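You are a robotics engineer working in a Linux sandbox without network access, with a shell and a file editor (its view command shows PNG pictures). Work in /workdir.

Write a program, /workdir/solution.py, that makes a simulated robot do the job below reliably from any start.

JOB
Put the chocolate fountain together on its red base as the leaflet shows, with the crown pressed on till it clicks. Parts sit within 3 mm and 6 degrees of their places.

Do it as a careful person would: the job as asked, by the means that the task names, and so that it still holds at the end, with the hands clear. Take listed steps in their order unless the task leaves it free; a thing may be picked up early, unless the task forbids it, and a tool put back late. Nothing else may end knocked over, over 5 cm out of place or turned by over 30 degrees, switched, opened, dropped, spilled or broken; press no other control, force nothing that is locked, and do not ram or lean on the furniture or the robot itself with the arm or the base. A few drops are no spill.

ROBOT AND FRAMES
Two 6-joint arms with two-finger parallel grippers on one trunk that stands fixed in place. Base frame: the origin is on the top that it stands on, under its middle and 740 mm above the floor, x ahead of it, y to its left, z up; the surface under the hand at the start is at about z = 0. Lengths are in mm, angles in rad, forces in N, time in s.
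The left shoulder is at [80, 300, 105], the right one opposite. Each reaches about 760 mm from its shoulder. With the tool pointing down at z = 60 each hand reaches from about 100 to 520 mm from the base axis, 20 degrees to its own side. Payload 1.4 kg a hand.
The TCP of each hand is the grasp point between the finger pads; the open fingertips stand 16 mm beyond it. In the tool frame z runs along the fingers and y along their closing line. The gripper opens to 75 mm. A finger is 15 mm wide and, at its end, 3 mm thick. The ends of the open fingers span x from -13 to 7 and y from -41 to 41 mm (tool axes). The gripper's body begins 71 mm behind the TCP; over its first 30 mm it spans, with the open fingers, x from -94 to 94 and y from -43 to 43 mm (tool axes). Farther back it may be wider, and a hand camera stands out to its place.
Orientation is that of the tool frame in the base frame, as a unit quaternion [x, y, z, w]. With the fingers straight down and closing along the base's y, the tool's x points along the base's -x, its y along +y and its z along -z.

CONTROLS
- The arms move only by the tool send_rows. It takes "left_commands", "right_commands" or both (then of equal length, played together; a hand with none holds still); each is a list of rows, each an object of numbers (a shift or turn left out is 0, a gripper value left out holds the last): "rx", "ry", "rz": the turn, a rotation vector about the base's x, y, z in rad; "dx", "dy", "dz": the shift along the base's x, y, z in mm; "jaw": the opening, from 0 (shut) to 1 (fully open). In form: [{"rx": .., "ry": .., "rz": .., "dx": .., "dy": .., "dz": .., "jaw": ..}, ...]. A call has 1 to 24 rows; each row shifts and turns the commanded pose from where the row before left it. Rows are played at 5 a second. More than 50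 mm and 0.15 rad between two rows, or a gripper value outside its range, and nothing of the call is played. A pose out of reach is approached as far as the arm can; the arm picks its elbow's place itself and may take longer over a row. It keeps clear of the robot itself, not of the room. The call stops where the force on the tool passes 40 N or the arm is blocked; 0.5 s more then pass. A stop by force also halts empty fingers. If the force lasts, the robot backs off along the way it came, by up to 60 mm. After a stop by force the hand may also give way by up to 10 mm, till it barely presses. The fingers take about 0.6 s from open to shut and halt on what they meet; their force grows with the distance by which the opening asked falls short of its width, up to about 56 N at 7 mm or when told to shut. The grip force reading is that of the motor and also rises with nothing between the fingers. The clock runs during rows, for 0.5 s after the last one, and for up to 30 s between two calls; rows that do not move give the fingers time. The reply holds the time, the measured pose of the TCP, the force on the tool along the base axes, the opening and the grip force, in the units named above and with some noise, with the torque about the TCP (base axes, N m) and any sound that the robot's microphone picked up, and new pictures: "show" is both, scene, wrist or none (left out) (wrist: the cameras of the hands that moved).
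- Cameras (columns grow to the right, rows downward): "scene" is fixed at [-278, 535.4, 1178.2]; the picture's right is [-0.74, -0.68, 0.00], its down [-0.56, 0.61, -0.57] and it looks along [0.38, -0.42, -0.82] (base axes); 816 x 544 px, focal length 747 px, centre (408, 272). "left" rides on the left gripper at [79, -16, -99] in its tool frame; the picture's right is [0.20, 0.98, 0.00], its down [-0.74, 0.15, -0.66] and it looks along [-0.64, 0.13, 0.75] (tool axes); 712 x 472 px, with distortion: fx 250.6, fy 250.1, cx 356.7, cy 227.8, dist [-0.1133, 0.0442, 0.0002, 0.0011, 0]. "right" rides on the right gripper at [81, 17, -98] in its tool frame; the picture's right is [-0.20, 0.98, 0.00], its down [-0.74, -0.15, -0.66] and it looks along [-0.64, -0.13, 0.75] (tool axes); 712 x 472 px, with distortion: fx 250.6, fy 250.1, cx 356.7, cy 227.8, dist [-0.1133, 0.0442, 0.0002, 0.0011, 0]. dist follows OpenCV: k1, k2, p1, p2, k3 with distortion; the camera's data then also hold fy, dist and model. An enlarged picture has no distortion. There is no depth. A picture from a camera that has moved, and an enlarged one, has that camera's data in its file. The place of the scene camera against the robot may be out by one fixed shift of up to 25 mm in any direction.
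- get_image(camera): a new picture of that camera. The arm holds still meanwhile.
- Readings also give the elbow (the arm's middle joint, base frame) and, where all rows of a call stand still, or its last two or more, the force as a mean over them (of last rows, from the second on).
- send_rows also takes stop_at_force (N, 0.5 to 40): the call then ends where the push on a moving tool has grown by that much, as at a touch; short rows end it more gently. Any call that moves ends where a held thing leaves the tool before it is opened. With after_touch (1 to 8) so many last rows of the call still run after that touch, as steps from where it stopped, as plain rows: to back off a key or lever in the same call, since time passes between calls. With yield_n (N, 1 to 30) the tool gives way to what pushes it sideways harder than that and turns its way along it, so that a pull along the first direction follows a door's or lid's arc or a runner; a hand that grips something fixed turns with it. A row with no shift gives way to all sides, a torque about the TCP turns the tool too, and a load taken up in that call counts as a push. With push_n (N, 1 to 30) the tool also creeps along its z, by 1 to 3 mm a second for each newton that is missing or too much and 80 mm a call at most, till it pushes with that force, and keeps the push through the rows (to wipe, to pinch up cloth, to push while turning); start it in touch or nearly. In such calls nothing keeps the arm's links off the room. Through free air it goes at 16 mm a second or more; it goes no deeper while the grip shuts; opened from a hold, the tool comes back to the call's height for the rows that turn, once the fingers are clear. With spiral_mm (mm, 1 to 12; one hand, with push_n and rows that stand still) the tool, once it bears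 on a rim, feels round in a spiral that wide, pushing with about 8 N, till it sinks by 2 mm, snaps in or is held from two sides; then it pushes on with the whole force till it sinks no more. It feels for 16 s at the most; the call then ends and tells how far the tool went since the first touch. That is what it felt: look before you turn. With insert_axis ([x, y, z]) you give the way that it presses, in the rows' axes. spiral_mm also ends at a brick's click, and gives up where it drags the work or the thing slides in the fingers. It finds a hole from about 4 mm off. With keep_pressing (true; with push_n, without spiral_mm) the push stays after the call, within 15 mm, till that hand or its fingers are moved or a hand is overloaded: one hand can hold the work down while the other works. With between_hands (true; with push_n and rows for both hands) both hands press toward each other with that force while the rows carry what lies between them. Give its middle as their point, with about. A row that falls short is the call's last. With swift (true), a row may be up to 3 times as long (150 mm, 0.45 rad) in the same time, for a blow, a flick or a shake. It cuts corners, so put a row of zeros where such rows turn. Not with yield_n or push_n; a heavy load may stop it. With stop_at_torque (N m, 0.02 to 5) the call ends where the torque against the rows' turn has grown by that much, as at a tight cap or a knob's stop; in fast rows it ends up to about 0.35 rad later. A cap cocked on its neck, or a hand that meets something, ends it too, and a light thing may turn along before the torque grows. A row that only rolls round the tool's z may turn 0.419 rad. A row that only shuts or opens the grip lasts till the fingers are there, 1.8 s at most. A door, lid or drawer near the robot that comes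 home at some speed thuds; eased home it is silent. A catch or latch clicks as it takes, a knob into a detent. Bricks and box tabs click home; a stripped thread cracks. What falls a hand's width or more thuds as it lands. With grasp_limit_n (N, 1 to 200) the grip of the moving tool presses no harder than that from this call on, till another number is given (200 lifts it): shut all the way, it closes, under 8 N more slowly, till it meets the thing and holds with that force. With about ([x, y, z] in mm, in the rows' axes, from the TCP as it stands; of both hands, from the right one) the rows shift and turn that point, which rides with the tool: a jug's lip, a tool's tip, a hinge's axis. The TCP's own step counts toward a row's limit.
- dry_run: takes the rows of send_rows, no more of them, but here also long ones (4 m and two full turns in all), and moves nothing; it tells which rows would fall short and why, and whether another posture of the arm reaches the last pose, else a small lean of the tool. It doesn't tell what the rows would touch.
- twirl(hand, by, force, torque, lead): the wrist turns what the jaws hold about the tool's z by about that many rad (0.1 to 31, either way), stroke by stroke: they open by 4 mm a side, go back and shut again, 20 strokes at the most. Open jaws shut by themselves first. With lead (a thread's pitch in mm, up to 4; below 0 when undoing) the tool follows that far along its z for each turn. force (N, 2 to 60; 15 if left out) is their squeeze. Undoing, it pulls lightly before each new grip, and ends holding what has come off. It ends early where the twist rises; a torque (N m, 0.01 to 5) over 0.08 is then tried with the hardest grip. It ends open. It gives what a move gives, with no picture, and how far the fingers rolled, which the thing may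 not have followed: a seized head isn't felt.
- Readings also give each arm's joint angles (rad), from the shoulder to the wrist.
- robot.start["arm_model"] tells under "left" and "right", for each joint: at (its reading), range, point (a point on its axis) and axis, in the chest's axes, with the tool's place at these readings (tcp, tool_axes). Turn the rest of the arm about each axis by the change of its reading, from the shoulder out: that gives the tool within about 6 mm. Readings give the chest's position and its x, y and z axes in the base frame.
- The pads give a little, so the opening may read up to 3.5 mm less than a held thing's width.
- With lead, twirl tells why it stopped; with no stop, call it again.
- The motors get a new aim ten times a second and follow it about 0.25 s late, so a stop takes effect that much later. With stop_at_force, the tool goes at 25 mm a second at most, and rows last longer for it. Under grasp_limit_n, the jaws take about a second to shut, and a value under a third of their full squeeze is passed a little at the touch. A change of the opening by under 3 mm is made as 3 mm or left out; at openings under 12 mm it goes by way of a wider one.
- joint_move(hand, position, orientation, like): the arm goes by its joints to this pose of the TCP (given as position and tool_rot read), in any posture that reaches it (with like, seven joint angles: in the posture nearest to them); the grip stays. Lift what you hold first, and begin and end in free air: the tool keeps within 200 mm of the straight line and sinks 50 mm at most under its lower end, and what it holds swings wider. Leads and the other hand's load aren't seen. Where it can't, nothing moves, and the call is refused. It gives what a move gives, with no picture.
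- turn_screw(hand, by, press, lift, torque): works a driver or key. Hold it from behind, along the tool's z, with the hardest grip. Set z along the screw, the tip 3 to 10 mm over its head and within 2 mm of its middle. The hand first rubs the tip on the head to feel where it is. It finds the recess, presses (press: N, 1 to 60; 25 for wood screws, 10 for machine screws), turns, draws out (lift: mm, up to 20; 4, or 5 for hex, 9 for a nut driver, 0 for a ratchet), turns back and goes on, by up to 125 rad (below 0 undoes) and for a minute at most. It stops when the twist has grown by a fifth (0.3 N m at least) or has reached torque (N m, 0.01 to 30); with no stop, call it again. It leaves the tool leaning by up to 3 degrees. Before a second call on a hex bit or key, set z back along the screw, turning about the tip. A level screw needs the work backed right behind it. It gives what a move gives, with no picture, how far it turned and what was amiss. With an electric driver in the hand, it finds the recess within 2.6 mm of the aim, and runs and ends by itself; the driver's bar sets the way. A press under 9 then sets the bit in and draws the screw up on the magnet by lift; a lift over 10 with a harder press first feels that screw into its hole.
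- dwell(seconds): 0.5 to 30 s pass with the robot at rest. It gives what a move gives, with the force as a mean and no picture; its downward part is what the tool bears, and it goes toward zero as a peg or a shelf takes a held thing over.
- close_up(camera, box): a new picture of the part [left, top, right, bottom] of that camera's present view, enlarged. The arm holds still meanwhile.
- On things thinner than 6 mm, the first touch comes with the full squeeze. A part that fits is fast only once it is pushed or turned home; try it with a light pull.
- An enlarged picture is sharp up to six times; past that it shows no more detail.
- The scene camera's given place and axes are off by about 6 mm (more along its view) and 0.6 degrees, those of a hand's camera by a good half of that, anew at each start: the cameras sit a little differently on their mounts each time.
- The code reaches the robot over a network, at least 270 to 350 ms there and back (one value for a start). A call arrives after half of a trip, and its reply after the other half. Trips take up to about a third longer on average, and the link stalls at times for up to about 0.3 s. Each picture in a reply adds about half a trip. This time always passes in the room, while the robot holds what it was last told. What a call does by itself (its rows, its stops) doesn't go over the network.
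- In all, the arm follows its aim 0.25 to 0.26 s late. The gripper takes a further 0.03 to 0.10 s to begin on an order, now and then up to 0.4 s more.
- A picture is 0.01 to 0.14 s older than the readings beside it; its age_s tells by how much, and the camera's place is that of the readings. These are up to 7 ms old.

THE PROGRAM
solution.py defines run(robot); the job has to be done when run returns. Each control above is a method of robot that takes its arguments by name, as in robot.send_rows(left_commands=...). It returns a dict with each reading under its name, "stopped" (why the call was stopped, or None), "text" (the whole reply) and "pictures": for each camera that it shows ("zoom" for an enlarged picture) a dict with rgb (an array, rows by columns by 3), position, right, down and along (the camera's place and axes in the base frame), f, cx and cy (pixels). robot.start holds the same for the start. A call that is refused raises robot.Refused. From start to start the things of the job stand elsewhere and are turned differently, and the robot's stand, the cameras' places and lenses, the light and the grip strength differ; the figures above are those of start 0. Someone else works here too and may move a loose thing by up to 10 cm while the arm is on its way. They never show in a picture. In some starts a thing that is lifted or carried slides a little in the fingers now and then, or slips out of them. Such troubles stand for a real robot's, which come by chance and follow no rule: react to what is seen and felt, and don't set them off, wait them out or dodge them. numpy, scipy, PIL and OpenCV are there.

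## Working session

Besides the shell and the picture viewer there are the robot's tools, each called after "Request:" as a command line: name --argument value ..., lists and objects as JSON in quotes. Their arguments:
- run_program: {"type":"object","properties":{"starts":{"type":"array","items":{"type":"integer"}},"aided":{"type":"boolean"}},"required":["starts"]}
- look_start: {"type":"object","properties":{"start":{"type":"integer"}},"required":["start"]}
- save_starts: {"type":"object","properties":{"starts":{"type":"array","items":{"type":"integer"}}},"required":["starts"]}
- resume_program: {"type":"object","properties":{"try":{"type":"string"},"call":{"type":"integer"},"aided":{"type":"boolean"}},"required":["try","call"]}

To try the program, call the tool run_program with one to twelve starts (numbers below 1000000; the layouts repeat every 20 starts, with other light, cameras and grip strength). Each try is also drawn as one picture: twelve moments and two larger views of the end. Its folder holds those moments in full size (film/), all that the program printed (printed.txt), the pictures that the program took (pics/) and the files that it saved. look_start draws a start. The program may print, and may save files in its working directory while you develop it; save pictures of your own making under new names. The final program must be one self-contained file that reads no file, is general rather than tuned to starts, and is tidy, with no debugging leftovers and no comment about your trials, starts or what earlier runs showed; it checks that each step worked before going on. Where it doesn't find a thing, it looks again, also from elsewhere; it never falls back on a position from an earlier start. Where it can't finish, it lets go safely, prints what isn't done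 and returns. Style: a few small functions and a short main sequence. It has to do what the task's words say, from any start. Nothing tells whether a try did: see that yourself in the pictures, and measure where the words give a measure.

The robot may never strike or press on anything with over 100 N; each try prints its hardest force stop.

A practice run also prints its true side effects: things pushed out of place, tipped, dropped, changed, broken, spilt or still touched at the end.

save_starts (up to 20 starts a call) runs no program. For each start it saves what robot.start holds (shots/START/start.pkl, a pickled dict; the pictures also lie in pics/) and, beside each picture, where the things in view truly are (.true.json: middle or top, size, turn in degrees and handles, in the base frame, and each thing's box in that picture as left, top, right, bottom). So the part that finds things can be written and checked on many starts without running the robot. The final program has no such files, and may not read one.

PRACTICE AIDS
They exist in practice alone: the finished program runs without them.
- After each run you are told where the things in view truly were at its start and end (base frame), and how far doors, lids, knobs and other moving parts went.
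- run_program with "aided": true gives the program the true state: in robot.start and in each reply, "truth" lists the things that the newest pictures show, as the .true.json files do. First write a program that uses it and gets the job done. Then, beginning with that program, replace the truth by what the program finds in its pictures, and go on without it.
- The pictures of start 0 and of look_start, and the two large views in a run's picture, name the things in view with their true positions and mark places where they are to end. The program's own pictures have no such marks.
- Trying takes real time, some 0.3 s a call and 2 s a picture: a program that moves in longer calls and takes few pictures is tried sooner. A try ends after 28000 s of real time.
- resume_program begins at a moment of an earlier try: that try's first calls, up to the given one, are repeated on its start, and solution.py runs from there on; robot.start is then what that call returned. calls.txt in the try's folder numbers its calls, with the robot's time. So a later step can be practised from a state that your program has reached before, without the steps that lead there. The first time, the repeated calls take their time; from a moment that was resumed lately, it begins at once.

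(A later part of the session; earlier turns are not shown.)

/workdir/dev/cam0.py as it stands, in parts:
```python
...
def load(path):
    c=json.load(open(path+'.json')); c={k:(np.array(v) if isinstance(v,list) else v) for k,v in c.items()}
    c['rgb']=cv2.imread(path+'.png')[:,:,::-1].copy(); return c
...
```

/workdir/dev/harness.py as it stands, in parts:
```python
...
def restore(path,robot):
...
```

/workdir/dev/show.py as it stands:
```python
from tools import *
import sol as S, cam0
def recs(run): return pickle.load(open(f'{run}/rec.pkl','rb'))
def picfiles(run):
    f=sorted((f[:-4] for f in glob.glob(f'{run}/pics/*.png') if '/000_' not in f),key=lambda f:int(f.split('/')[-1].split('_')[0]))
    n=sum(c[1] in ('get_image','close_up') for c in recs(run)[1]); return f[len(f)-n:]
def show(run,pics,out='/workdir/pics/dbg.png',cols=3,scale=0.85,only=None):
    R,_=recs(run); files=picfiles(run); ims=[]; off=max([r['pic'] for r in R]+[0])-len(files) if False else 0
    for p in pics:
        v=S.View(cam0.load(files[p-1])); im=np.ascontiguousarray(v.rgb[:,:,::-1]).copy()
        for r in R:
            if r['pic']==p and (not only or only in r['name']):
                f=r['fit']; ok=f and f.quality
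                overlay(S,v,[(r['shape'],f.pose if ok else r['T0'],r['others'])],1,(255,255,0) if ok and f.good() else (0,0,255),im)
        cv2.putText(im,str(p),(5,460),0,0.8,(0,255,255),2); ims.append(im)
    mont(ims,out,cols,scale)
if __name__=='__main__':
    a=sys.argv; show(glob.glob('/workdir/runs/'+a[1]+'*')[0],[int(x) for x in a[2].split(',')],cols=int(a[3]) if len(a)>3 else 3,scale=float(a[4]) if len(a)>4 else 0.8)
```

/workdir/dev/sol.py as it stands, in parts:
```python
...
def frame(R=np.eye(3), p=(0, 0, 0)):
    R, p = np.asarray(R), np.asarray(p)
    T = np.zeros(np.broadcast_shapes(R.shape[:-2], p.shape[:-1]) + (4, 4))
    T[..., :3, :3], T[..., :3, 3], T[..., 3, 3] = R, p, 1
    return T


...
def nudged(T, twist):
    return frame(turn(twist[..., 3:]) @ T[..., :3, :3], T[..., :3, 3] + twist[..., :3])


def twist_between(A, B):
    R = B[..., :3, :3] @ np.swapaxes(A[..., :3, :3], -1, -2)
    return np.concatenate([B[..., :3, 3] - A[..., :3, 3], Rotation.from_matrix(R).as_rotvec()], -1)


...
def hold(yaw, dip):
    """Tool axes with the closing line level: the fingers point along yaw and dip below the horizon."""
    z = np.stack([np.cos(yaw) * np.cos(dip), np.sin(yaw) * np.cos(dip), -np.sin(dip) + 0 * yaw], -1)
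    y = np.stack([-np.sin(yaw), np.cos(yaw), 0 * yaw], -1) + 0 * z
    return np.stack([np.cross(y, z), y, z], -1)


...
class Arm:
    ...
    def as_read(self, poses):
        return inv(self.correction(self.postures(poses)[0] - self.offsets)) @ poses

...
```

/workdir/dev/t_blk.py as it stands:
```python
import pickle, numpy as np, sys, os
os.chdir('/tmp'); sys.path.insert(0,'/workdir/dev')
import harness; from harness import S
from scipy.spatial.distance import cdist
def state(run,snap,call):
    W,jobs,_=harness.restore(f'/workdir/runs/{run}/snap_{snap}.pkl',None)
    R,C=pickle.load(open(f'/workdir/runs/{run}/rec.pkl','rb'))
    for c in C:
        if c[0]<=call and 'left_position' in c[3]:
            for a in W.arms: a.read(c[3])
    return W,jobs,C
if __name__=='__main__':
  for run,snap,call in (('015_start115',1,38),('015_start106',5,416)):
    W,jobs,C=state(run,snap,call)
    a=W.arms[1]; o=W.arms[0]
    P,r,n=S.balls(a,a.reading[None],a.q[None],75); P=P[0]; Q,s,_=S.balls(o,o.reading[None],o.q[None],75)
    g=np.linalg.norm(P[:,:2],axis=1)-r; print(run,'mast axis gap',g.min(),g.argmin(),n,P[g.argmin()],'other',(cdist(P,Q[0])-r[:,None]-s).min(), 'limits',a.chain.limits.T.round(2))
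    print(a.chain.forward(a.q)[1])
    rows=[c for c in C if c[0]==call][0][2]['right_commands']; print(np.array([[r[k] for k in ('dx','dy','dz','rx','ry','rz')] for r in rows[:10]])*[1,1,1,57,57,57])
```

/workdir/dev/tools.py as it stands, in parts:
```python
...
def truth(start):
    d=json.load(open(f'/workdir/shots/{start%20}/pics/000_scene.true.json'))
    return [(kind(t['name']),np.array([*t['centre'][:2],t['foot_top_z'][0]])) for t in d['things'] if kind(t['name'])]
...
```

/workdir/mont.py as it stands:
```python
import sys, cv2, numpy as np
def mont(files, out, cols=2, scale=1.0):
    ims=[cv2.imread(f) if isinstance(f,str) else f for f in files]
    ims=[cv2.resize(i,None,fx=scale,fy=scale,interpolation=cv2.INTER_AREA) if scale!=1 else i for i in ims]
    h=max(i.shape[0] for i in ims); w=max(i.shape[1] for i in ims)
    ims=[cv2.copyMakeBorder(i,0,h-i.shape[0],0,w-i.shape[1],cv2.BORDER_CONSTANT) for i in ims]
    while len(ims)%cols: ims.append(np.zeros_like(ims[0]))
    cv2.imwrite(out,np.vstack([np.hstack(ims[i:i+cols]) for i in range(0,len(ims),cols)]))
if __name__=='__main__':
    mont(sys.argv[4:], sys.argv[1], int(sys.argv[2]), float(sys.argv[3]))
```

View /workdir/runs/017_start215/film.png

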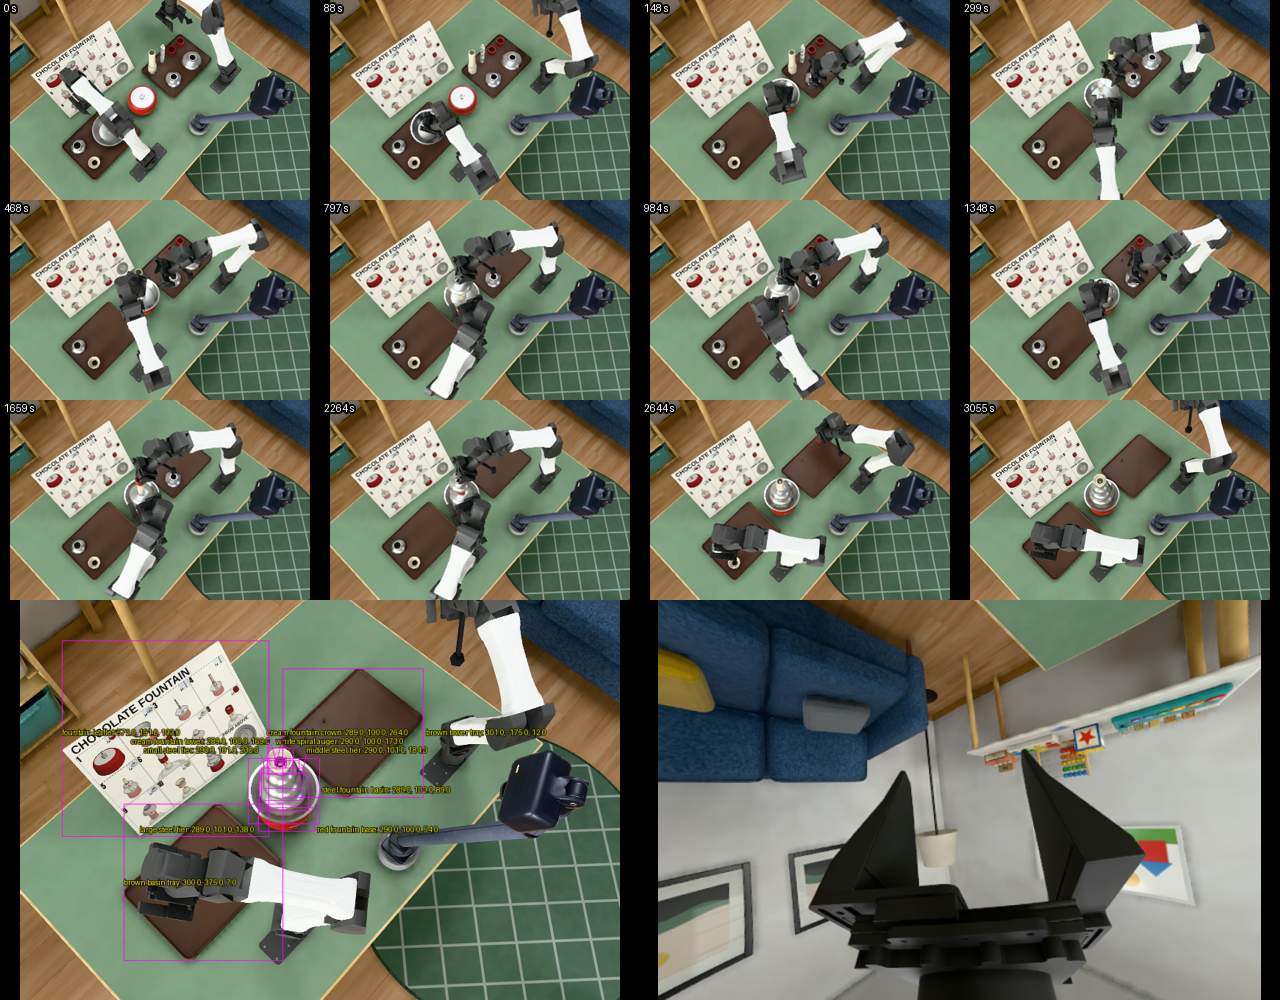

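```bash
cd /workdir/dev; cat > t_lag.py <<'E'
from show import *
np.set_printoptions(precision=1,suppress=True,linewidth=200)
def lags(run,side):
    R,C=recs(run); st=pickle.load(open('/workdir/shots/15/start.pkl','rb')); out=[]
    def pose(r): return S.frame(S.Rotation.from_quat(r[side+'_tool_rot']).as_matrix(),r[side+'_position'])
    aim=pose(st)
    for i,c in enumerate(C):
        if c[1]=='send_rows' and side+'_commands' in c[2]:
            rows=c[2][side+'_commands']
            for r in rows: aim=S.nudged(aim,np.array([r[k] for k in ('dx','dy','dz','rx','ry','rz')]))
            b=bool(c[3]['stopped']); l=S.twist_between(aim,pose(c[3]))
            out.append((c[0],b,l*[1,1,1,57.3,57.3,57.3],len(rows),np.array(c[3][side+'_joint angles']),max(np.linalg.norm([r[k] for k in ('dx','dy','dz')]) for r in rows[-3:]),c[3]['stopped']))
            if b or 'out of reach' in c[3]['text']: aim=pose(c[3])
    return out
if __name__=='__main__':
  o=lags('/workdir/runs/017_start215','right')
  for x in o:
    if 50<x[0]<60 or 100<x[0]<110 or 128<x[0]<160 or 340<x[0]<385: print(x[0],'B' if x[1] else ' ',x[2],x[3],round(x[5],1),x[4][0],(x[6] or '')[:18])
E
python3 t_lag.py
```

```text
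54 B [-1.  -2.6 -1.8 -0.8  0.3  0.7] 24 17.9 1.361 stopped in row 24 
101   [-1.  -0.6 -1.2 -0.7  0.2  0.6] 2 1.6 0.572 
102   [-1.5 -0.8 -1.7 -0.7  0.2  0.6] 2 1.5 0.571 
103   [-0.9 -1.6 -1.9 -0.6  0.2  0.4] 4 0.0 0.567 
104   [ 1.3  1.6 -1.1 -0.2 -0.3  0.6] 12 3.6 0.572 
107 B [-1.5 -2.7 -5.  -0.8  0.4  0.6] 24 13.5 1.152 stopped in row 24 
129   [-1.1 -0.8 -1.7 -0.4  0.1  0.3] 2 4.2 0.557 
131   [-0.1  0.6 -0.9 -0.4  0.1  0.5] 2 1.5 0.56 
132   [-1.   0.4 -2.1 -0.8  0.4  0.6] 2 1.8 0.564 
133   [-1.1 -0.6 -2.3 -0.7  0.2  0.5] 2 0.6 0.56 
134   [-1.  -0.8 -2.3 -0.7  0.2  0.5] 2 0.7 0.56 
135   [-0.5 -0.6 -2.3 -0.6  0.4  0.4] 4 0.0 0.56 
136   [ 1.   1.  -2.  -0.2 -0.6  0.5] 12 3.6 0.562 
139   [-0.9 -2.2 -1.9 -0.7 -0.4  0.5] 24 13.2 1.03 
140   [ 0.8 -0.9 -1.  -0.4 -0.6  0.5] 3 11.5 1.033 
148   [ 1.5 -1.2 -4.  -0.8 -0.1 -0. ] 2 1.0 1.03 
149   [ 1.5 -1.1 -2.5 -0.4 -0.3  0. ] 2 2.9 1.033 
150   [ 1.5 -2.3 -4.5 -0.9  0.  -0.1] 4 4.0 1.031 
151   [ 1.  -1.5 -4.6 -1.   0.1 -0. ] 4 3.0 1.033 
154   [ 2.2 -2.1 -4.8 -1.3 -0.  -0.4] 2 1.3 1.031 
155   [ 1.7 -2.2 -4.8 -1.2  0.  -0.3] 2 0.8 1.033 
156   [ 2.4 -2.4 -4.4 -0.9 -0.1 -0.3] 3 1.1 1.028 
157   [ 1.7 -1.7 -4.3 -0.7 -0.1 -0.2] 3 1.1 1.03 
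158   [ 0.8 -1.6 -4.9 -0.7 -0.2 -0.2] 2 1.6 1.031 
159   [ 0.1 -1.3 -3.5 -0.7 -0.1 -0.1] 2 1.7 1.031 
349   [-1.  -1.3  0.2 -0.  -0.2  0.7] 2 1.8 1.131 
350 B [-1.1 -1.3 -6.7 -1.2  0.7  0.7] 4 4.0 1.129 stopped in row 4 (
352 B [-0.8 -0.2 -4.4 -0.9  0.8  0.3] 4 6.6 1.131 stopped in row 4 (
356   [-0.5 -0.3 -1.5 -0.2  0.1  0.2] 2 5.0 1.134 
357   [-1.1 -0.8 -1.6 -0.6  0.5  0.4] 2 1.4 1.133 
358 B [-1.4 -0.5 -6.6 -1.   0.8  0.3] 2 0.9 1.134 stopped in row 2 (
360   [-0.6 -0.1 -1.3 -0.6  0.3 -0. ] 2 1.7 1.134 
361 B [-0.8 -1.2 -5.9 -1.2  0.7 -0. ] 3 1.3 1.133 stopped in row 3 (
363   [ 0.   0.8  0.7  0.2 -0.   0.1] 7 2.7 1.134 
366   [ 0.7  1.  -0.8  0.  -0.  -0. ] 2 0.9 1.134 
371 B [ 0.5  0.8 -3.1 -0.6  0.4  0.1] 2 1.5 1.136 stopped in row 2 (
373 B [-1.1 -1.2 -5.4 -1.2  0.7 -0. ] 3 1.1 1.134 stopped in row 3 (
375   [ 0.3 -0.4  0.3  0.2 -0.  -0.1] 6 2.7 1.134 
376 B [-0.6 -1.2 -4.7 -0.8  0.5  0. ] 2 3.8 1.134 stopped in row 2 (
380 B [-0.6 -0.5 -2.3 -0.8  0.6  0. ] 2 5.0 1.136 stopped in row 2 (
382 B [ 0.4  0.2 -0.5 -0.1  0.1 -0.1] 3 1.2 1.134 stopped in row 3 (
384   [-0.3 -0.5  1.   0.4 -0.2  0. ] 4 3.0 1.136 
```

```bash
cd /workdir/dev; python3 - <<'E'
from t_blk import *
import glob
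from tools import truth
np.set_printoptions(precision=1,suppress=True,linewidth=200)
for run in sorted(glob.glob('/workdir/runs/01[57]*')):
    name=run.split('/')[-1]; st=int(name.split('start')[1])
    k=max(int(f[-5]) for f in glob.glob(run+'/snap_?.pkl'))
    if k<5: continue
    W,jobs,_=harness.restore(f'{run}/snap_{k}.pkl',None)
    b=[x for n,x in truth(st%20) if n=='base'][0]; sh=W.base.pose[:3,3]-b; out=[]
    for a in W.arms:
        yaw=np.arctan2(*(b-a.chain.foot)[1::-1]); T=S.frame(S.hold(yaw,0.6),W.base.pose[:3,3]+[0,0,300])
        d=S.twist_between(a.as_read(T[None])[0],T); d[:3]-=sh
        out.append(f"{d[:3]} {np.linalg.norm(d[:3]):.0f}mm {np.linalg.norm(d[3:])*57.3:.1f}°")
    print(st%20,st,'shift',sh[:2],' | '.join(out))
E
```

```text
3 103 shift [-10.2   1.9] [ 1.1  5.3 -9.1] 11mm 3.6° | [  1.6  -5.4 -18.3] 19mm 5.2°
4 104 shift [19.   1.6] [-14.7 -13.3  17.5] 26mm 5.0° | [-8.2  2.9  8.4] 12mm 4.8°
6 106 shift [ 0.7 -5.5] [-7.  -2.8  5.7] 9mm 4.8° | [ 1.6 -1.1 -6.3] 7mm 2.4°
7 107 shift [-7.1 -5.5] [-0.4  2.2 -6.7] 7mm 3.7° | [  3.3  -2.  -10.2] 11mm 3.0°
8 108 shift [3.6 3.6] [-3.  -3.  10.5] 11mm 5.6° | [-1.8 -1.9 -0. ] 3mm 2.6°
9 109 shift [-7.4  3. ] [  7.    6.5 -20.2] 22mm 4.9° | [-2.5 -2.9 -5.8] 7mm 3.1°
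10 110 shift [-0.5  4.8] [ 3.2  1.1 -6.4] 7mm 2.8° | [-5.7 -0.8  4.9] 8mm 1.8°
11 111 shift [-3.2 -1.1] [  0.9   7.5 -13.8] 16mm 3.6° | [-0.5 -3.5 -5.8] 7mm 2.5°
13 113 shift [-6.5  1.1] [ 2.   2.6 -9.7] 10mm 3.1° | [-0.8  3.1 -1.8] 4mm 3.0°
17 117 shift [5.9 0.2] [-2.9 -1.6  5.1] 6mm 2.0° | [ 3.3 -1.8 -6.7] 8mm 3.0°
2 122 shift [ 5.6 -0.2] [-5.5 -1.8  6.2] 8mm 2.1° | [-0.4  4.7  2.2] 5mm 2.3°
0 200 shift [ 1.3 -3.9] [-4.6 -4.8  5.7] 9mm 2.2° | [  3.6  -2.1 -10.2] 11mm 4.3°
2 202 shift [1.9 1.1] [-1.4 -0.2  3.9] 4mm 1.6° | [-2.3  3.7  0.5] 4mm 1.9°
3 203 shift [-7.5  1.4] [ 2.6  3.2 -8.2] 9mm 3.1° | [  1.8  -7.9 -18.1] 20mm 4.8°
4 204 shift [16.8 -0.9] [-11.  -11.6  15.9] 23mm 5.1° | [-7.2  5.1  6.5] 11mm 4.6°
6 206 shift [ 3.9 -4. ] [-10.2  -6.2   7.9] 14mm 4.8° | [-1.6 -1.1 -5.6] 6mm 2.4°
10 210 shift [-0.   4.4] [ 4.6  3.2 -8.1] 10mm 3.1° | [-5.8  2.5  4.1] 8mm 1.9°
12 212 shift [ 2.7 -2.6] [-2.7  0.9 -6.8] 7mm 6.8° | [-5.9  8.   5.1] 11mm 2.5°
13 213 shift [-7.3  0.4] [  2.3   4.7 -10.6] 12mm 2.9° | [-0.   2.  -2.6] 3mm 3.0°
14 214 shift [ 1.  -2.8] [-3.7 -3.5 -1.3] 5mm 1.0° | [ 4.5 -2.3 -7.9] 9mm 2.8°
15 215 shift [-14.1   0.5] [ 3.5  4.2 -8.4] 10mm 4.0° | [ 21.9 -28.7 -46.1] 59mm 11.2°
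18 218 shift [-4.1 -0.5] [ 3.4  2.3 -7.6] 9mm 2.6° | [-4.2  4.7  4.3] 8mm 2.3°
19 219 shift [1.8 4.6] [ 5.4  0.6 -7.1] 9mm 4.5° | [-7.3  4.1  4. ] 9mm 1.3°
```

```bash
cd /workdir/dev; ls; wc -l p*.py; cat p3_arm.py
```

```text
__pycache__
ba.py
brief.sh
build.sh
cam0.py
cams.pkl
ed.py
fing.py
harness.py
joff.py
kin.py
lib0.py
old
p1_geom.py
p2_view.py
p3_arm.py
p4_world.py
p5_plan.py
p6_job.py
prof.pkl
refit.py
rf.py
scene8.npy
shapes0.py
shots.pkl
show.py
sol.py
t_aug.py
t_aug2.py
t_base.py
t_blk.py
t_dbg.py
t_keep.py
t_lag.py
t_plan.py
t_probe.py
t_q.py
t_reach.py
t_route.py
t_side.py
t_sim.py
t_sl.py
t_sl2.py
t_steps.py
t_survey.py
tools.py
util.py
vis.py
wrapper.py
  258 p1_geom.py
  213 p2_view.py
  177 p3_arm.py
  235 p4_world.py
  175 p5_plan.py
  404 p6_job.py
 1462 total

# ---------------------------------------------------------------- arms

JOINTS = [0, 1, 3, 4, 5, 6]
STIFFNESS = np.array([2e5, 2e5, 2e5, 1e4, 1e4, 1e4])  # N mm per rad
UNSEEN_FLEX = 0.2  # the give that the readings don't show, as a share of the give that they do


class Chain:
    """An arm's kinematics in the base frame, for many postures at once."""

    def __init__(self, model, chest):
        self.rest, self.limits = np.array(model["at"])[JOINTS], np.array(model["range"])[JOINTS]
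        self.points = moved(chest, np.array(model["point"])[JOINTS])
        self.axes = spun(chest, unit(np.array(model["axis"])[JOINTS]))
        self.tool = chest @ frame(Rotation.from_matrix(np.transpose(model["tool_axes"])).as_matrix(), model["tcp"])
        self.foot = self.points[0] * [1, 1, 0]

    def forward(self, q):
        """Tool pose, and each joint's point and axis."""
        T, points, axes = frame(p=np.zeros(q.shape[:-1] + (3,))), [], []
        for k, (point, axis) in enumerate(zip(self.points, self.axes)):
            points.append(moved(T, point[None])[..., 0, :])
            axes.append(spun(T, axis[None])[..., 0, :])
            R = turn((q[..., k:k + 1] - self.rest[k]) * axis)
            T = T @ frame(R, point - R @ point)
        return T @ self.tool, np.stack(points, -2), np.stack(axes, -2)

    def jacobian(self, q, about=None):
        T, points, axes = self.forward(q)
        about = T[..., None, :3, 3] if about is None else about
        return T, np.swapaxes(np.concatenate([np.cross(axes, about - points), axes], -1), -1, -2)

    def wrist(self, T):
        """Where the wrist is from the first joint's axis, on which the arm's bearing would be undefined."""
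        return (T[..., :3, 3] - 185 * T[..., :3, 2] - self.foot)[..., :2]

    def solve(self, T):
        """Joint angles for tool poses, and by how much they miss."""
        wrist = self.wrist(T)
        q = np.zeros(T.shape[:-2] + (6,)) + [0, 0.2, 1.6, 0.3, np.pi / 2, 0]
        q[..., 0] = self.rest[0] + self.axes[0, 2] * np.arctan2(wrist[..., 1], wrist[..., 0])
        scale = np.array([1, 1, 1, 200, 200, 200])
        for _ in range(30):
            here, J = self.jacobian(q)
            miss, J = twist_between(here, T) * scale, J * scale[:, None]
            Jt = np.swapaxes(J, -1, -2)
            step = np.linalg.solve(Jt @ J + 30 * np.eye(6), Jt @ miss[..., None])[..., 0]
            step /= np.maximum(1, np.abs(step).max(-1, keepdims=True) / 0.45)
            q, last = np.clip(q + step, *self.limits.T), q
            if np.abs(q - last).max() < 2e-4:
                break
        return q, np.linalg.norm(miss, axis=-1)

    def room(self, q):
        """How far postures are from the joints' ends and, with 200 mm counting as 1, the hand from its own arm."""
        T, points, _ = self.forward(q)
        hand = moved(T, np.array([[81, -16 * np.sign(self.foot[1]), -113], [-12, 51, -76], [-12, -51, -76]]))
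        own = [(self.foot + [0, -85, 10], self.foot + [0, 85, 10], 72), (self.foot, self.points[0], 88),
               (points[..., 1, :], points[..., 2, :], 70)]
        gap = np.min([from_segment(hand, a, b).min(-1) - radius for a, b, radius in own], 0)
        gap = np.minimum(gap, np.linalg.norm(self.wrist(T), axis=-1) - 40)
        low, high = self.limits.T
        return np.min([gap / 200, (q - low - [0, 0, 0.1, 0, 0, 0]).min(-1), (high - q).min(-1)], 0)


class Arm:
    """One arm: its readings, its commanded pose, and the errors that turn readings into true poses."""

    def __init__(self, robot, side, index):
        start = robot.start
        self.robot, self.side, self.index = robot, side, index
        self.chain = Chain(start["arm_model"][side], frame(np.transpose(start["chest axes"]), start["chest position"]))
        self.offsets, self.shift, self.travelled = np.zeros(6), np.zeros(3), np.zeros(6)
        self.load, self.least_opening = None, 0.0
        self.q = np.array(start[side + "_joint angles"])[JOINTS]
        self.read(start)
        self.aim, self.lens = self.reading, View(start["pictures"][side])
        self.given_mount = self.mount = inv(self.reading) @ self.lens.given

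    def read(self, reply):
        side = self.side
        q = np.array(reply[side + "_joint angles"])[JOINTS]
        self.travelled += np.abs(q - self.q)
        self.q, self.opening = q, reply[side + "_opening"]
        self.reading = frame(Rotation.from_quat(reply[side + "_tool_rot"]).as_matrix(), reply[side + "_position"])
        self.force = np.array(reply[side + "_wrist_force"])
        if self.load and any(sound in str(reply.get("heard")) for sound in ("snap", "click")):
            self.load.clicked = True

    def correction(self, q):
        """What turns a read tool pose into the true one, at these read joint angles."""
        return frame(p=self.shift) @ self.chain.forward(q + self.offsets)[0] @ inv(self.chain.forward(q)[0])

    @property
    def hand(self):
        return self.correction(self.q) @ self.reading

    @property
    def camera(self):
        return self.hand @ self.mount

    def postures(self, poses):
        """True joint angles for true tool poses, and the room that the arm has left there."""
        q, miss = self.chain.solve(frame(p=-self.shift) @ poses)
        return q, np.where(miss < 1, self.chain.room(q - self.offsets), -miss / 100)

    def as_read(self, poses):
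        return inv(self.correction(self.postures(poses)[0] - self.offsets)) @ poses

    def commands(self, aims, **jaw):
        """The rows that lead from the present command through these read poses."""
        steps = twist_between(np.array([self.aim, *aims[:-1]]), np.array(aims)).tolist()
        return {self.side + "_commands": [dict(zip(("dx", "dy", "dz", "rx", "ry", "rz"), step), **jaw) for step in steps]}

    def reaches(self, poses):
        """Whether the robot itself finds a way of true tool poses to be within reach."""
        some = poses[np.linspace(0, len(poses) - 1, 24).round().astype(int)]
        return "fall short" not in self.robot.dry_run(**self.commands(self.as_read(some)))["text"]

    def play(self, aims, rest=1, **jaw):
        """Command these read poses, one per row. Returns why the arm stopped early, if it did."""
        aims = [*aims] + [aims[-1] if len(aims) else self.aim] * rest
        for first in range(0, len(aims), 24):
            batch = aims[first:first + 24]
            reply = self.robot.send_rows(**self.commands(batch, **jaw))
            stopped = reply["stopped"] or ("out of reach" if "out of reach" in reply["text"] else None)
            self.read(reply)
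            if stopped:
                self.read(self.robot.dwell(seconds=1))
            self.aim = self.reading if stopped else batch[-1]
            if self.load and self.opening < self.least_opening:
                raise Slipped(f"the {self.load.name} slipped out of the fingers")
            if stopped:
                return stopped

    def follow(self, poses, pace=28.0):
        """Move through true tool poses that lie close together, easing in and out."""
        way = np.concatenate([self.aim[None], self.as_read(poses)])
        steps = twist_between(way[:-1], way[1:])
        cost = np.maximum(np.linalg.norm(steps[:, :3], axis=1) / pace, np.linalg.norm(steps[:, 3:], axis=1) / 0.09)
        clock = np.concatenate([[0], np.cumsum(cost + 1e-6)])
        t = np.linspace(0, 1, int(1.25 * clock[-1]) + 3)[1:]
        at = np.interp(t - 0.04 * np.sin(2 * np.pi * t), clock / clock[-1], np.arange(len(way)))
        k = np.minimum(at.astype(int), len(steps) - 1)
        return self.play(nudged(way[k], steps[k] * (at - k)[:, None]))

    def miss(self, pose, point):
        """The twist, about a point that rides with the tool, from the read pose to a true pose."""
        at = frame(p=point)
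        return twist_between(self.reading @ at, self.as_read(pose[None])[0] @ at)

    def giving(self, force, point):
        """The twist by which the command has to lead, for a point that rides with the tool to push with a force."""
        J = self.chain.jacobian(self.q, (self.reading @ frame(p=point))[:3, 3])[1]
        return J @ (force @ J[:3] / STIFFNESS)

    def shove(self, twist, point=np.zeros(3), pace=6.0):
        """Shift the command by a twist about a point that rides with the tool."""
        at = frame(p=point)
        count = int(max(np.linalg.norm(twist[:3]) / pace, np.linalg.norm(twist[3:]) / 0.04)) + 1
        return self.play(line(self.aim @ at, nudged(self.aim @ at, twist), count) @ inv(at))

    def settle(self, pose, point, within, tries=8):
        """Go to a near pose, adding to the command what friction and sag leave over."""
        added = np.zeros(6)
        for k in range(tries):
            miss = self.miss(pose, point)
            sizes = np.array([np.linalg.norm(miss[:2]), abs(miss[2]) - 1, np.linalg.norm(miss[3:]) / DEG - 0.2])
            twist = miss * np.repeat(np.where(sizes > 2.5, 1, 0.75) * (sizes > 0.6 * within), [2, 1, 3])
            added += twist * (k > 0)
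            if sizes.max() < within or np.linalg.norm(added[:3]) > 10 or self.shove(twist, point, 5 + sizes.max() / 5):
                break

    def jaws(self, opening):
        if abs(opening - self.opening) > 2:
            self.play([], rest=4, jaw=opening / 75)
```

```bash
cd /workdir/dev; cat p6_job.py
```

```text
# ---------------------------------------------------------------- the job

# grip: height of the fingertips above the part's foot. standoff: (back, up) from where the hand comes in.
# hover, seat: heights of the foot on the carrier before lowering and at home.
# gates: where each narrow fit begins, as the foot's height on the carrier and the entering edge's on the part.
Job = namedtuple("Job", "part carrier grip width opening dips standoff hover gates seat")
FROM_ABOVE, FROM_BEHIND = (20, 75), (75, 10)
# Offsets (forward, aside) from the axis at which an entry is tried in turn.
ENTRIES = [(-0.2, 0), (-0.2, 0), (-1, 0), (0.5, 0), (-0.3, 0.7), (-0.3, -0.7), (-1.6, 0), (0, 0),
           (-1, 0.9), (-1, -0.9), (1.1, 0), (0.4, 0.8), (0.4, -0.8), (-0.5, 0)]
# Bearing, reach, height and dip from which a hand looks over the table.
OUTLOOKS = [(0, 185, 220, 69), (45, 185, 220, 69), (45, 220, 265, 56), (0, 220, 265, 56), (-35, 185, 220, 69),
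            (-35, 220, 265, 56), (22, 250, 245, 66), (70, 200, 245, 62), (-60, 200, 245, 62), (20, 300, 280, 56)]


def leaflet():
    """The base, and the steps of the leaflet in their order."""
    base, tower = Part("base", BASE, floor=0.0), Part("tower", TOWER)
    return base, [
        Job(Part("basin", BASIN), base, 6, 33.4, 62, (42, 39), FROM_ABOVE, 135, [(90, 0)], 70),
        Job(Part("auger", AUGER), base, 78, 23, 52, (36, 31), FROM_BEHIND, 138, [(108, 0)], 90),
        Job(tower, base, 80, 32, 62, (29, 25, 20), FROM_BEHIND, 280, [(179, 65), (89.5, 0)], 74),
        Job(Part("large tier", LARGE), tower, 27, 41, 70, (33,), FROM_ABOVE, 218, [(172, 18)], 47),
        Job(Part("first sleeve", SLEEVE), tower, 19, 41, 66, (37,), FROM_ABOVE, 218, [(190, 0)], 81),
        Job(Part("middle tier", MIDDLE), tower, 26, 41, 70, (37, 34), FROM_ABOVE, 218, [(172, 18)], 93),
        Job(Part("second sleeve", SLEEVE), tower, 16, 41, 66, (41, 38), FROM_ABOVE, 218, [(190, 0)], 127),
        Job(Part("small tier", SMALL), tower, 26, 41, 70, (37, 34), FROM_ABOVE, 218, [(172, 18)], 139),
        Job(Part("crown", CROWN), tower, 21, 54, 75, (52, 47, 42, 37), FROM_ABOVE, 218, [(190, 0)], 175)]


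def wake(world):
    """Lift both hands above the parts, and find from its own fingers where each camera sits."""
    for arm in world.arms:
        arm.follow(line(arm.hand, frame(hold(0.0, 45 * DEG), arm.hand[:3, 3] + [10, 0, 170])))
    for arm in world.arms:
        for bearing in (0, -20, 20, -40):
            travel(world, arm, outlook(arm, bearing, 220, 265, 56))
            fingers = Fingers(arm.opening).outline(None, 10)[0]
            if world.measure(arm, world.picture(arm, moved(arm.hand, fingers)), None):
                break


def outlooks(world):
    """Take the free hands from one outlook to the next, and give the picture from each."""
    for some, arm in product((OUTLOOKS[:2], OUTLOOKS[2:5], OUTLOOKS[5:]), world.arms):
        for where in some if not arm.load else []:
            with suppress(Trouble):
                park(world, world.other(arm))
                travel(world, arm, outlook(arm, *where))
            yield arm, world.picture(arm)


def survey(world):
    """Look round until every part's place is known, or no outlook is left."""
    for arm, view in outlooks(world) if world.missing() else []:
        world.forget_absent(arm, view, world.observe(arm, view))
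        world.discover(arm, view)
        if not world.missing():
            return


def span(part, low, high, radius=None):
    """Points round a stretch of a part's axis, in the base frame."""
    radius = radius or part.shape.radius
    return moved(part.place, np.array([[radius * np.cos(a), radius * np.sin(a), z]
                                       for z in (low, high) for a in np.arange(8) * np.pi / 4]))


def sight(world, arm, part, points=None):
    """Measure in a new picture; the part is sought a little wider if it isn't where expected. True if it is seen."""
    view = world.picture(arm, points)
    seen = world.observe(arm, view)
    if points is None:
        world.forget_absent(arm, view, [part, *seen])
    sigma = spread(6, 8, 5, part.shape.loose_yaw) if part.holder or part.carrier else spread(10, 1, 0.5)
    return part in seen or world.seek(arm, view, part, sigma)


def sees_stack(world, arm, view):
    fits = world.observe(arm, view)
    return sum(fits[part].support for part in world.stack() if part in fits) > 30 or world.find_stack(arm, view)


def take(world, job, grasp):
    """Close in on a part, looking at each stage, and grip it."""
    part, arm = job.part, grasp.arm

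    def stage(share):
        return backed(gripping(job, part.pose[:3, 3], grasp.take_yaw, grasp.dip), *(share * np.array(job.standoff)))

    def give_up(why):
        arm.jaws(job.opening)
        arm.follow(line(arm.hand, retreat))
        raise Trouble(why)

    park(world, world.other(arm))
    arm.jaws(job.opening)
    travel(world, arm, stage(1))
    for share in (1, 0.4, 0):
        arm.settle(stage(share), FINGERTIP, 4 if share else 1.5, tries=3)
        world.shake(part, spread(1.5, 0.1, 0.1, 0.1))
        retreat = stage(1)
        if not sight(world, arm, part, None if share == 1 else span(part, 0, job.grip + 30)):
            world.forget(part)
            give_up(f"the {part.name} is not where it was")
    arm.settle(stage(0), FINGERTIP, 0.8)
    if np.linalg.norm(arm.miss(stage(0), FINGERTIP)[:3]) > 5:
        give_up(f"the hand does not get to the {part.name}")
    arm.jaws(0)
    if abs(arm.opening - job.width) > 7:
        give_up(f"the fingers missed the {part.name}")
    part.origin = part.origin if part.carrier else part.pose
    world.put(part, inv(arm.hand) @ part.pose, spread(1.5, 1, 1.5, part.shape.loose_yaw / 3), holder=arm)
    arm.load, arm.least_opening = part, arm.opening - 6


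def check_hold(world, job):
    """See how the part sits in the fingers."""
    part = job.part
    world.shake(part, spread(0.7, 2, 1.5, part.shape.loose_yaw / 10))
    if not any(sight(world, part.holder, part, points) for points in (span(part, 0, job.grip + 25), None)):
        raise Trouble(f"the {part.name} is not seen in the fingers")


class Fitting:
    """Brings a held part down its carrier's axis, while the other hand's camera watches from the side."""

    def __init__(self, world, job, arm, dip, yaw):
        self.world, self.job, self.arm, self.yaw, self.axes = world, job, arm, yaw, hold(yaw, dip)
        self.ahead = np.cross(self.axes[:, 1], UP)
        self.eyes, self.free, self.bias, self.lead = [arm], [self.push], np.zeros(3), 0.0

    def pose(self, height):
        """The tool pose that has the part's foot at that height on the axis."""
        held, carrier = self.job.part.pose, self.job.carrier.pose
        R = turn(np.cross(self.axes @ held[:3, 2], carrier[:3, 2])) @ self.axes
        return frame(R, raised(carrier, height)[:3, 3] + self.bias - R @ held[:3, 3])

    @property
    def point(self):
        """The middle of the edge that enters next, in the tool frame."""
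        return raised(self.job.part.pose, self.lead)[:3, 3]

    @property
    def height(self):
        return (inv(self.job.carrier.pose) @ self.job.part.place)[2, 3]

    @property
    def near_axis(self):
        return np.linalg.norm((inv(self.job.carrier.pose) @ self.job.part.place)[:2, 3]) < 15

    @property
    def miss(self):
        return self.arm.miss(self.pose(self.height), self.point)

    @property
    def push(self):
        """The force read in the direction in which a blocked part pushes the hand: up, and back along the fingers."""
        return self.arm.force @ unit(UP - 0.5 * self.ahead)

    def approach(self):
        """Lift the part and carry it over its carrier, anew if the fountain turns out to have been moved."""
        world, job, arm = self.world, self.job, self.arm
        arm.shove(np.r_[40 * UP, 0, 0, 0], pace=4)
        check_hold(world, job)
        for _ in range(3):
            expected = world.base.pose
            park(world, world.other(arm))
            travel(world, arm, self.pose(job.hover))
            world.shake(world.base, spread(1.5, 0.1, 0.1))
            world.shake(job.carrier, spread(0.1, 0.1, 0.3 * (job.carrier is not world.base)))
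            check_hold(world, job)
            if not self.watch():
                any(sees_stack(world, *look) for look in outlooks(world))
            elif np.linalg.norm((world.base.pose - expected)[:3, 3]) < 20:
                return
        raise Trouble("the fountain is not to be seen")

    def watch(self):
        """Bring the other hand to where its camera sees the joint from the side. Tells whether the fountain is seen."""
        world, watcher = self.world, self.world.other(self.arm)
        self.eyes = [self.arm]
        watcher.jaws(75)
        for place in side_views(world, watcher, raised(self.job.carrier.pose, self.job.gates[-1][0])[:3, 3], self.yaw):
            with suppress(Trouble):
                travel(world, watcher, place)
                self.eyes.append(watcher)
                break
        return any(sees_stack(world, eye, world.picture(eye)) for eye in self.eyes[::-1])

    def look(self):
        """Measure the part against its carrier. Returns how far that shifted it sideways."""
        world, job, height, before = self.world, self.job, self.height, self.miss
        world.shake(job.part, spread(0.5, 1, 0.8, job.part.shape.loose_yaw / 10))
        points = np.vstack([span(job.part, 0, min(job.part.shape.height, 110)), span(job.carrier, height - 55, height, 25)])
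        if not any([sight(world, eye, job.part, points) for eye in self.eyes]):
            check_hold(world, job)
        return np.linalg.norm((self.miss - before)[:2])

    def align(self, height):
        """Hold the part at a height, and correct by sight till it is on the axis."""
        for _ in range(3):
            self.arm.settle(self.pose(height), self.point, 1.2, tries=3)
            if self.look() < 1.1:
                break
        self.arm.settle(self.pose(height), self.point, 0.6, tries=6)

    def step(self, down, slack):
        """Command a step down the axis, steering out what the hand is off by more than slack."""
        height, miss = self.height, self.miss
        steer = miss * [0.5, 0.5, 0, 0.3, 0.3, 0.3]
        steer[:2] *= max(0, 1 - slack / (np.linalg.norm(miss[:2]) + 1e-6))
        onward = self.arm.miss(self.pose(height - down), self.point) - miss
        return self.arm.shove(onward + steer, self.point, max(abs(down) / 2.5, 1.7))

    def lower(self, end, step, slack, limit=9):
        """Go down step by step to a height (True), or till the part lags behind or pushes back (False)."""
        owed = 0.0
        for _ in range(60):
            height = self.height
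            if height < end + 0.8:
                return True
            down = np.clip(height - end, 1.6, step)
            if self.step(down, slack):
                break
            gained = height - self.height
            if self.height > self.job.gates[0][0] - 1 or gained > 8:
                self.free.append(self.push)
            owed = 0 if gained > 0.5 * down else owed + down - gained
            if owed > 6 or self.push - np.median(self.free[-5:]) > limit * (1 if gained < 0.7 * down else 1.6):
                break
        return False

    def thread(self, gate, lead):
        """Get the part's next edge past the start of a narrow fit, trying round about if sight is not enough.

        A blocked wrist gives way forward, so on the base, which stands firm, the tries begin behind the axis."""
        arm, self.lead = self.arm, lead
        self.lower(gate + 7, 12, 0.3)
        for forward, aside in ENTRIES:
            forward -= 0.7 * (self.job.carrier is self.world.base)
            self.bias = forward * self.ahead + aside * np.cross(UP, self.ahead)
            self.align(gate + 5)
            start = arm.aim
            through = self.lower(gate + 0.5, 2.2, 0.2) and self.lower(gate - 4, 1.6, 0.2, 5)
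            self.bias = np.zeros(3)
            if through and self.lower(gate - 9, 2.5, 0.3, 7):
                self.look()
                if self.height < gate - 5 and np.linalg.norm(self.miss[3:]) < 5 * DEG:
                    return
            arm.shove(twist_between(arm.aim, start) + np.r_[6 * UP, 0, 0, 0], pace=3)
        raise Trouble(f"the {self.job.part.name} does not go on")

    def sink(self):
        """Lower the threaded part to its seat; where it binds, ease off and straighten it."""
        seat = self.job.seat
        for _ in range(4):
            if self.lower(seat + 8, 10, 0.6) and self.lower(seat, 3, 0.6, 6) or self.height < seat + 3:
                return
            self.arm.shove(np.r_[6 * UP, 0, 0, 0])
            self.look()
            self.arm.settle(self.pose(self.height), self.point, 0.8, tries=3)

    def press(self):
        """Push the part straight down, harder and harder, until it clicks; then ease the push off."""
        arm, touch, force = self.arm, self.pose(self.height), 0.0

        def add(newtons):
            miss = arm.miss(touch, self.point) + arm.giving(-UNSEEN_FLEX * force * UP, self.point)
            twist = arm.giving(-newtons * UP, self.point) + miss * [0.7, 0.7, 0, 0.5, 0.5, 0.5]
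            return None if arm.shove(twist, self.point, 3) else force + newtons

        while force is not None and force < 35 and not self.job.part.clicked and np.linalg.norm(arm.force) < 34:
            force = add(2.5)
        while force:
            force = add(-min(force, 5))

    def withdraw(self):
        """Raise the part along the axis till it is free of its carrier."""
        self.bias = np.zeros(3)
        for _ in range(30):
            if not self.near_axis or self.height > self.job.hover - 10 or self.step(-10, 0.6):
                break


def put_on(fitting):
    """Thread the held part on and bring it to its seat."""
    job = fitting.job
    if fitting.near_axis:
        fitting.watch()
    else:
        fitting.approach()
    fitting.look()
    fitting.arm.settle(fitting.pose(fitting.height), fitting.point, 1.5, tries=2)
    for gate, lead in job.gates:
        if fitting.height > gate - 5:
            fitting.thread(gate, lead)
    fitting.sink()
    if job.part.shape is CROWN:
        fitting.press()


def let_go(job, arm, way):
    """Open the fingers and draw the hand back and up."""
    arm.load = None
    arm.jaws(job.opening)
    arm.follow(line(arm.hand, backed(arm.hand, *way)), pace=10)


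def leave(fitting):
    """Let go, and see where on its carrier the part has come to rest, if it has."""
    world, job, part = fitting.world, fitting.job, fitting.job.part
    heights = [job.seat, fitting.height][:1 + (fitting.height > job.seat + 8)] if fitting.near_axis else []
    axes = upright(part.place, 0)[:3, :3]
    let_go(job, fitting.arm, (50, 14) if heights and part.shape is not BASIN else job.standoff)
    for height in heights:
        seat = frame(axes, raised(job.carrier.pose, height)[:3, 3])
        world.put(part, seat, spread(0.5, 3, 1.2, part.shape.loose_yaw / 2), carrier=job.carrier)
        if any([sight(world, eye, part, span(part, -25, min(part.shape.height, 120))) for eye in fitting.eyes[::-1]]):
            return
    world.forget(part)


def put_back(fitting, grasp):
    """Set the held part down where it was taken from or, with no way there, on whatever is under it."""
    world, job, part, arm = fitting.world, fitting.job, fitting.job.part, fitting.arm
    spot = Part("spot", part.shape, pose=upright(part.origin, part.origin[2, 3]))
    down = Fitting(world, job._replace(carrier=spot, gates=[(8, 0)]), arm, grasp.dip, grasp.take_yaw)
    try:
        fitting.withdraw()
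        park(world, world.other(arm))
        travel(world, arm, down.pose(40))
        arm.settle(down.pose(30), down.point, 1.5)
    except Trouble:
        spot.pose, down.axes = upright(part.place, part.floor), arm.hand[:3, :3]
    if down.lower(8, 10, 0.6):
        down.lower(0, 2.5, 0.6, 5)
    world.put(part, upright(part.place, spot.pose[2, 3]), spread(3, 1, 0.2, part.shape.loose_yaw))
    let_go(job, arm, job.standoff)


def seated(job):
    part = job.part
    if part.carrier is None:
        return False
    sits = inv(job.carrier.pose) @ part.pose
    snapped = part.clicked or part.shape is not CROWN
    return snapped and abs(sits[2, 3] - job.seat) < 2.5 and np.linalg.norm(sits[:2, 3]) < 3 and sits[2, 2] > np.cos(5 * DEG)


def attempt(world, job, tried):
    """Take a part and put it on. Whatever happens, the hand is empty afterwards."""
    survey(world)
    for part in (world.base, job.part):
        if part.pose is None:
            raise Trouble(f"the {part.name} is not to be found")
    grasp = choose_grasp(world, job, tried)
    tried.append(grasp)
    take(world, job, grasp)
    fitting = Fitting(world, job, grasp.arm, grasp.dip, grasp.give_yaw)
    try:
        put_on(fitting)
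    except Slipped as trouble:
        print(trouble)
    except Trouble:
        put_back(fitting, grasp)
        raise
    leave(fitting)


def assemble(world, job):
    """Do one step of the leaflet, going on from wherever a mishap leaves the part. Tells whether it is done."""
    tried = []
    for _ in range(6):
        try:
            attempt(world, job, tried)
        except Trouble as trouble:
            print(trouble)
            if job.part.holder:
                let_go(job, job.part.holder, job.standoff)
                world.forget(job.part)
        if seated(job):
            for part in world.stack():
                part.covered |= part.shape is AUGER and job.part.shape is TOWER
            return True
    return False


def run(robot):
    base, jobs = leaflet()
    world = World(robot, [base] + [job.part for job in jobs])
    try:
        wake(world)
        for job in jobs:
            if not assemble(world, job):
                break
        for arm in world.arms:
            park(world, arm)
    except (Trouble, robot.Refused) as trouble:
        print(trouble)
    undone = [job.part.name for job in jobs if not seated(job)]
    print("Not in place: " + ", ".join(undone) if undone else "The fountain is put together.")
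```

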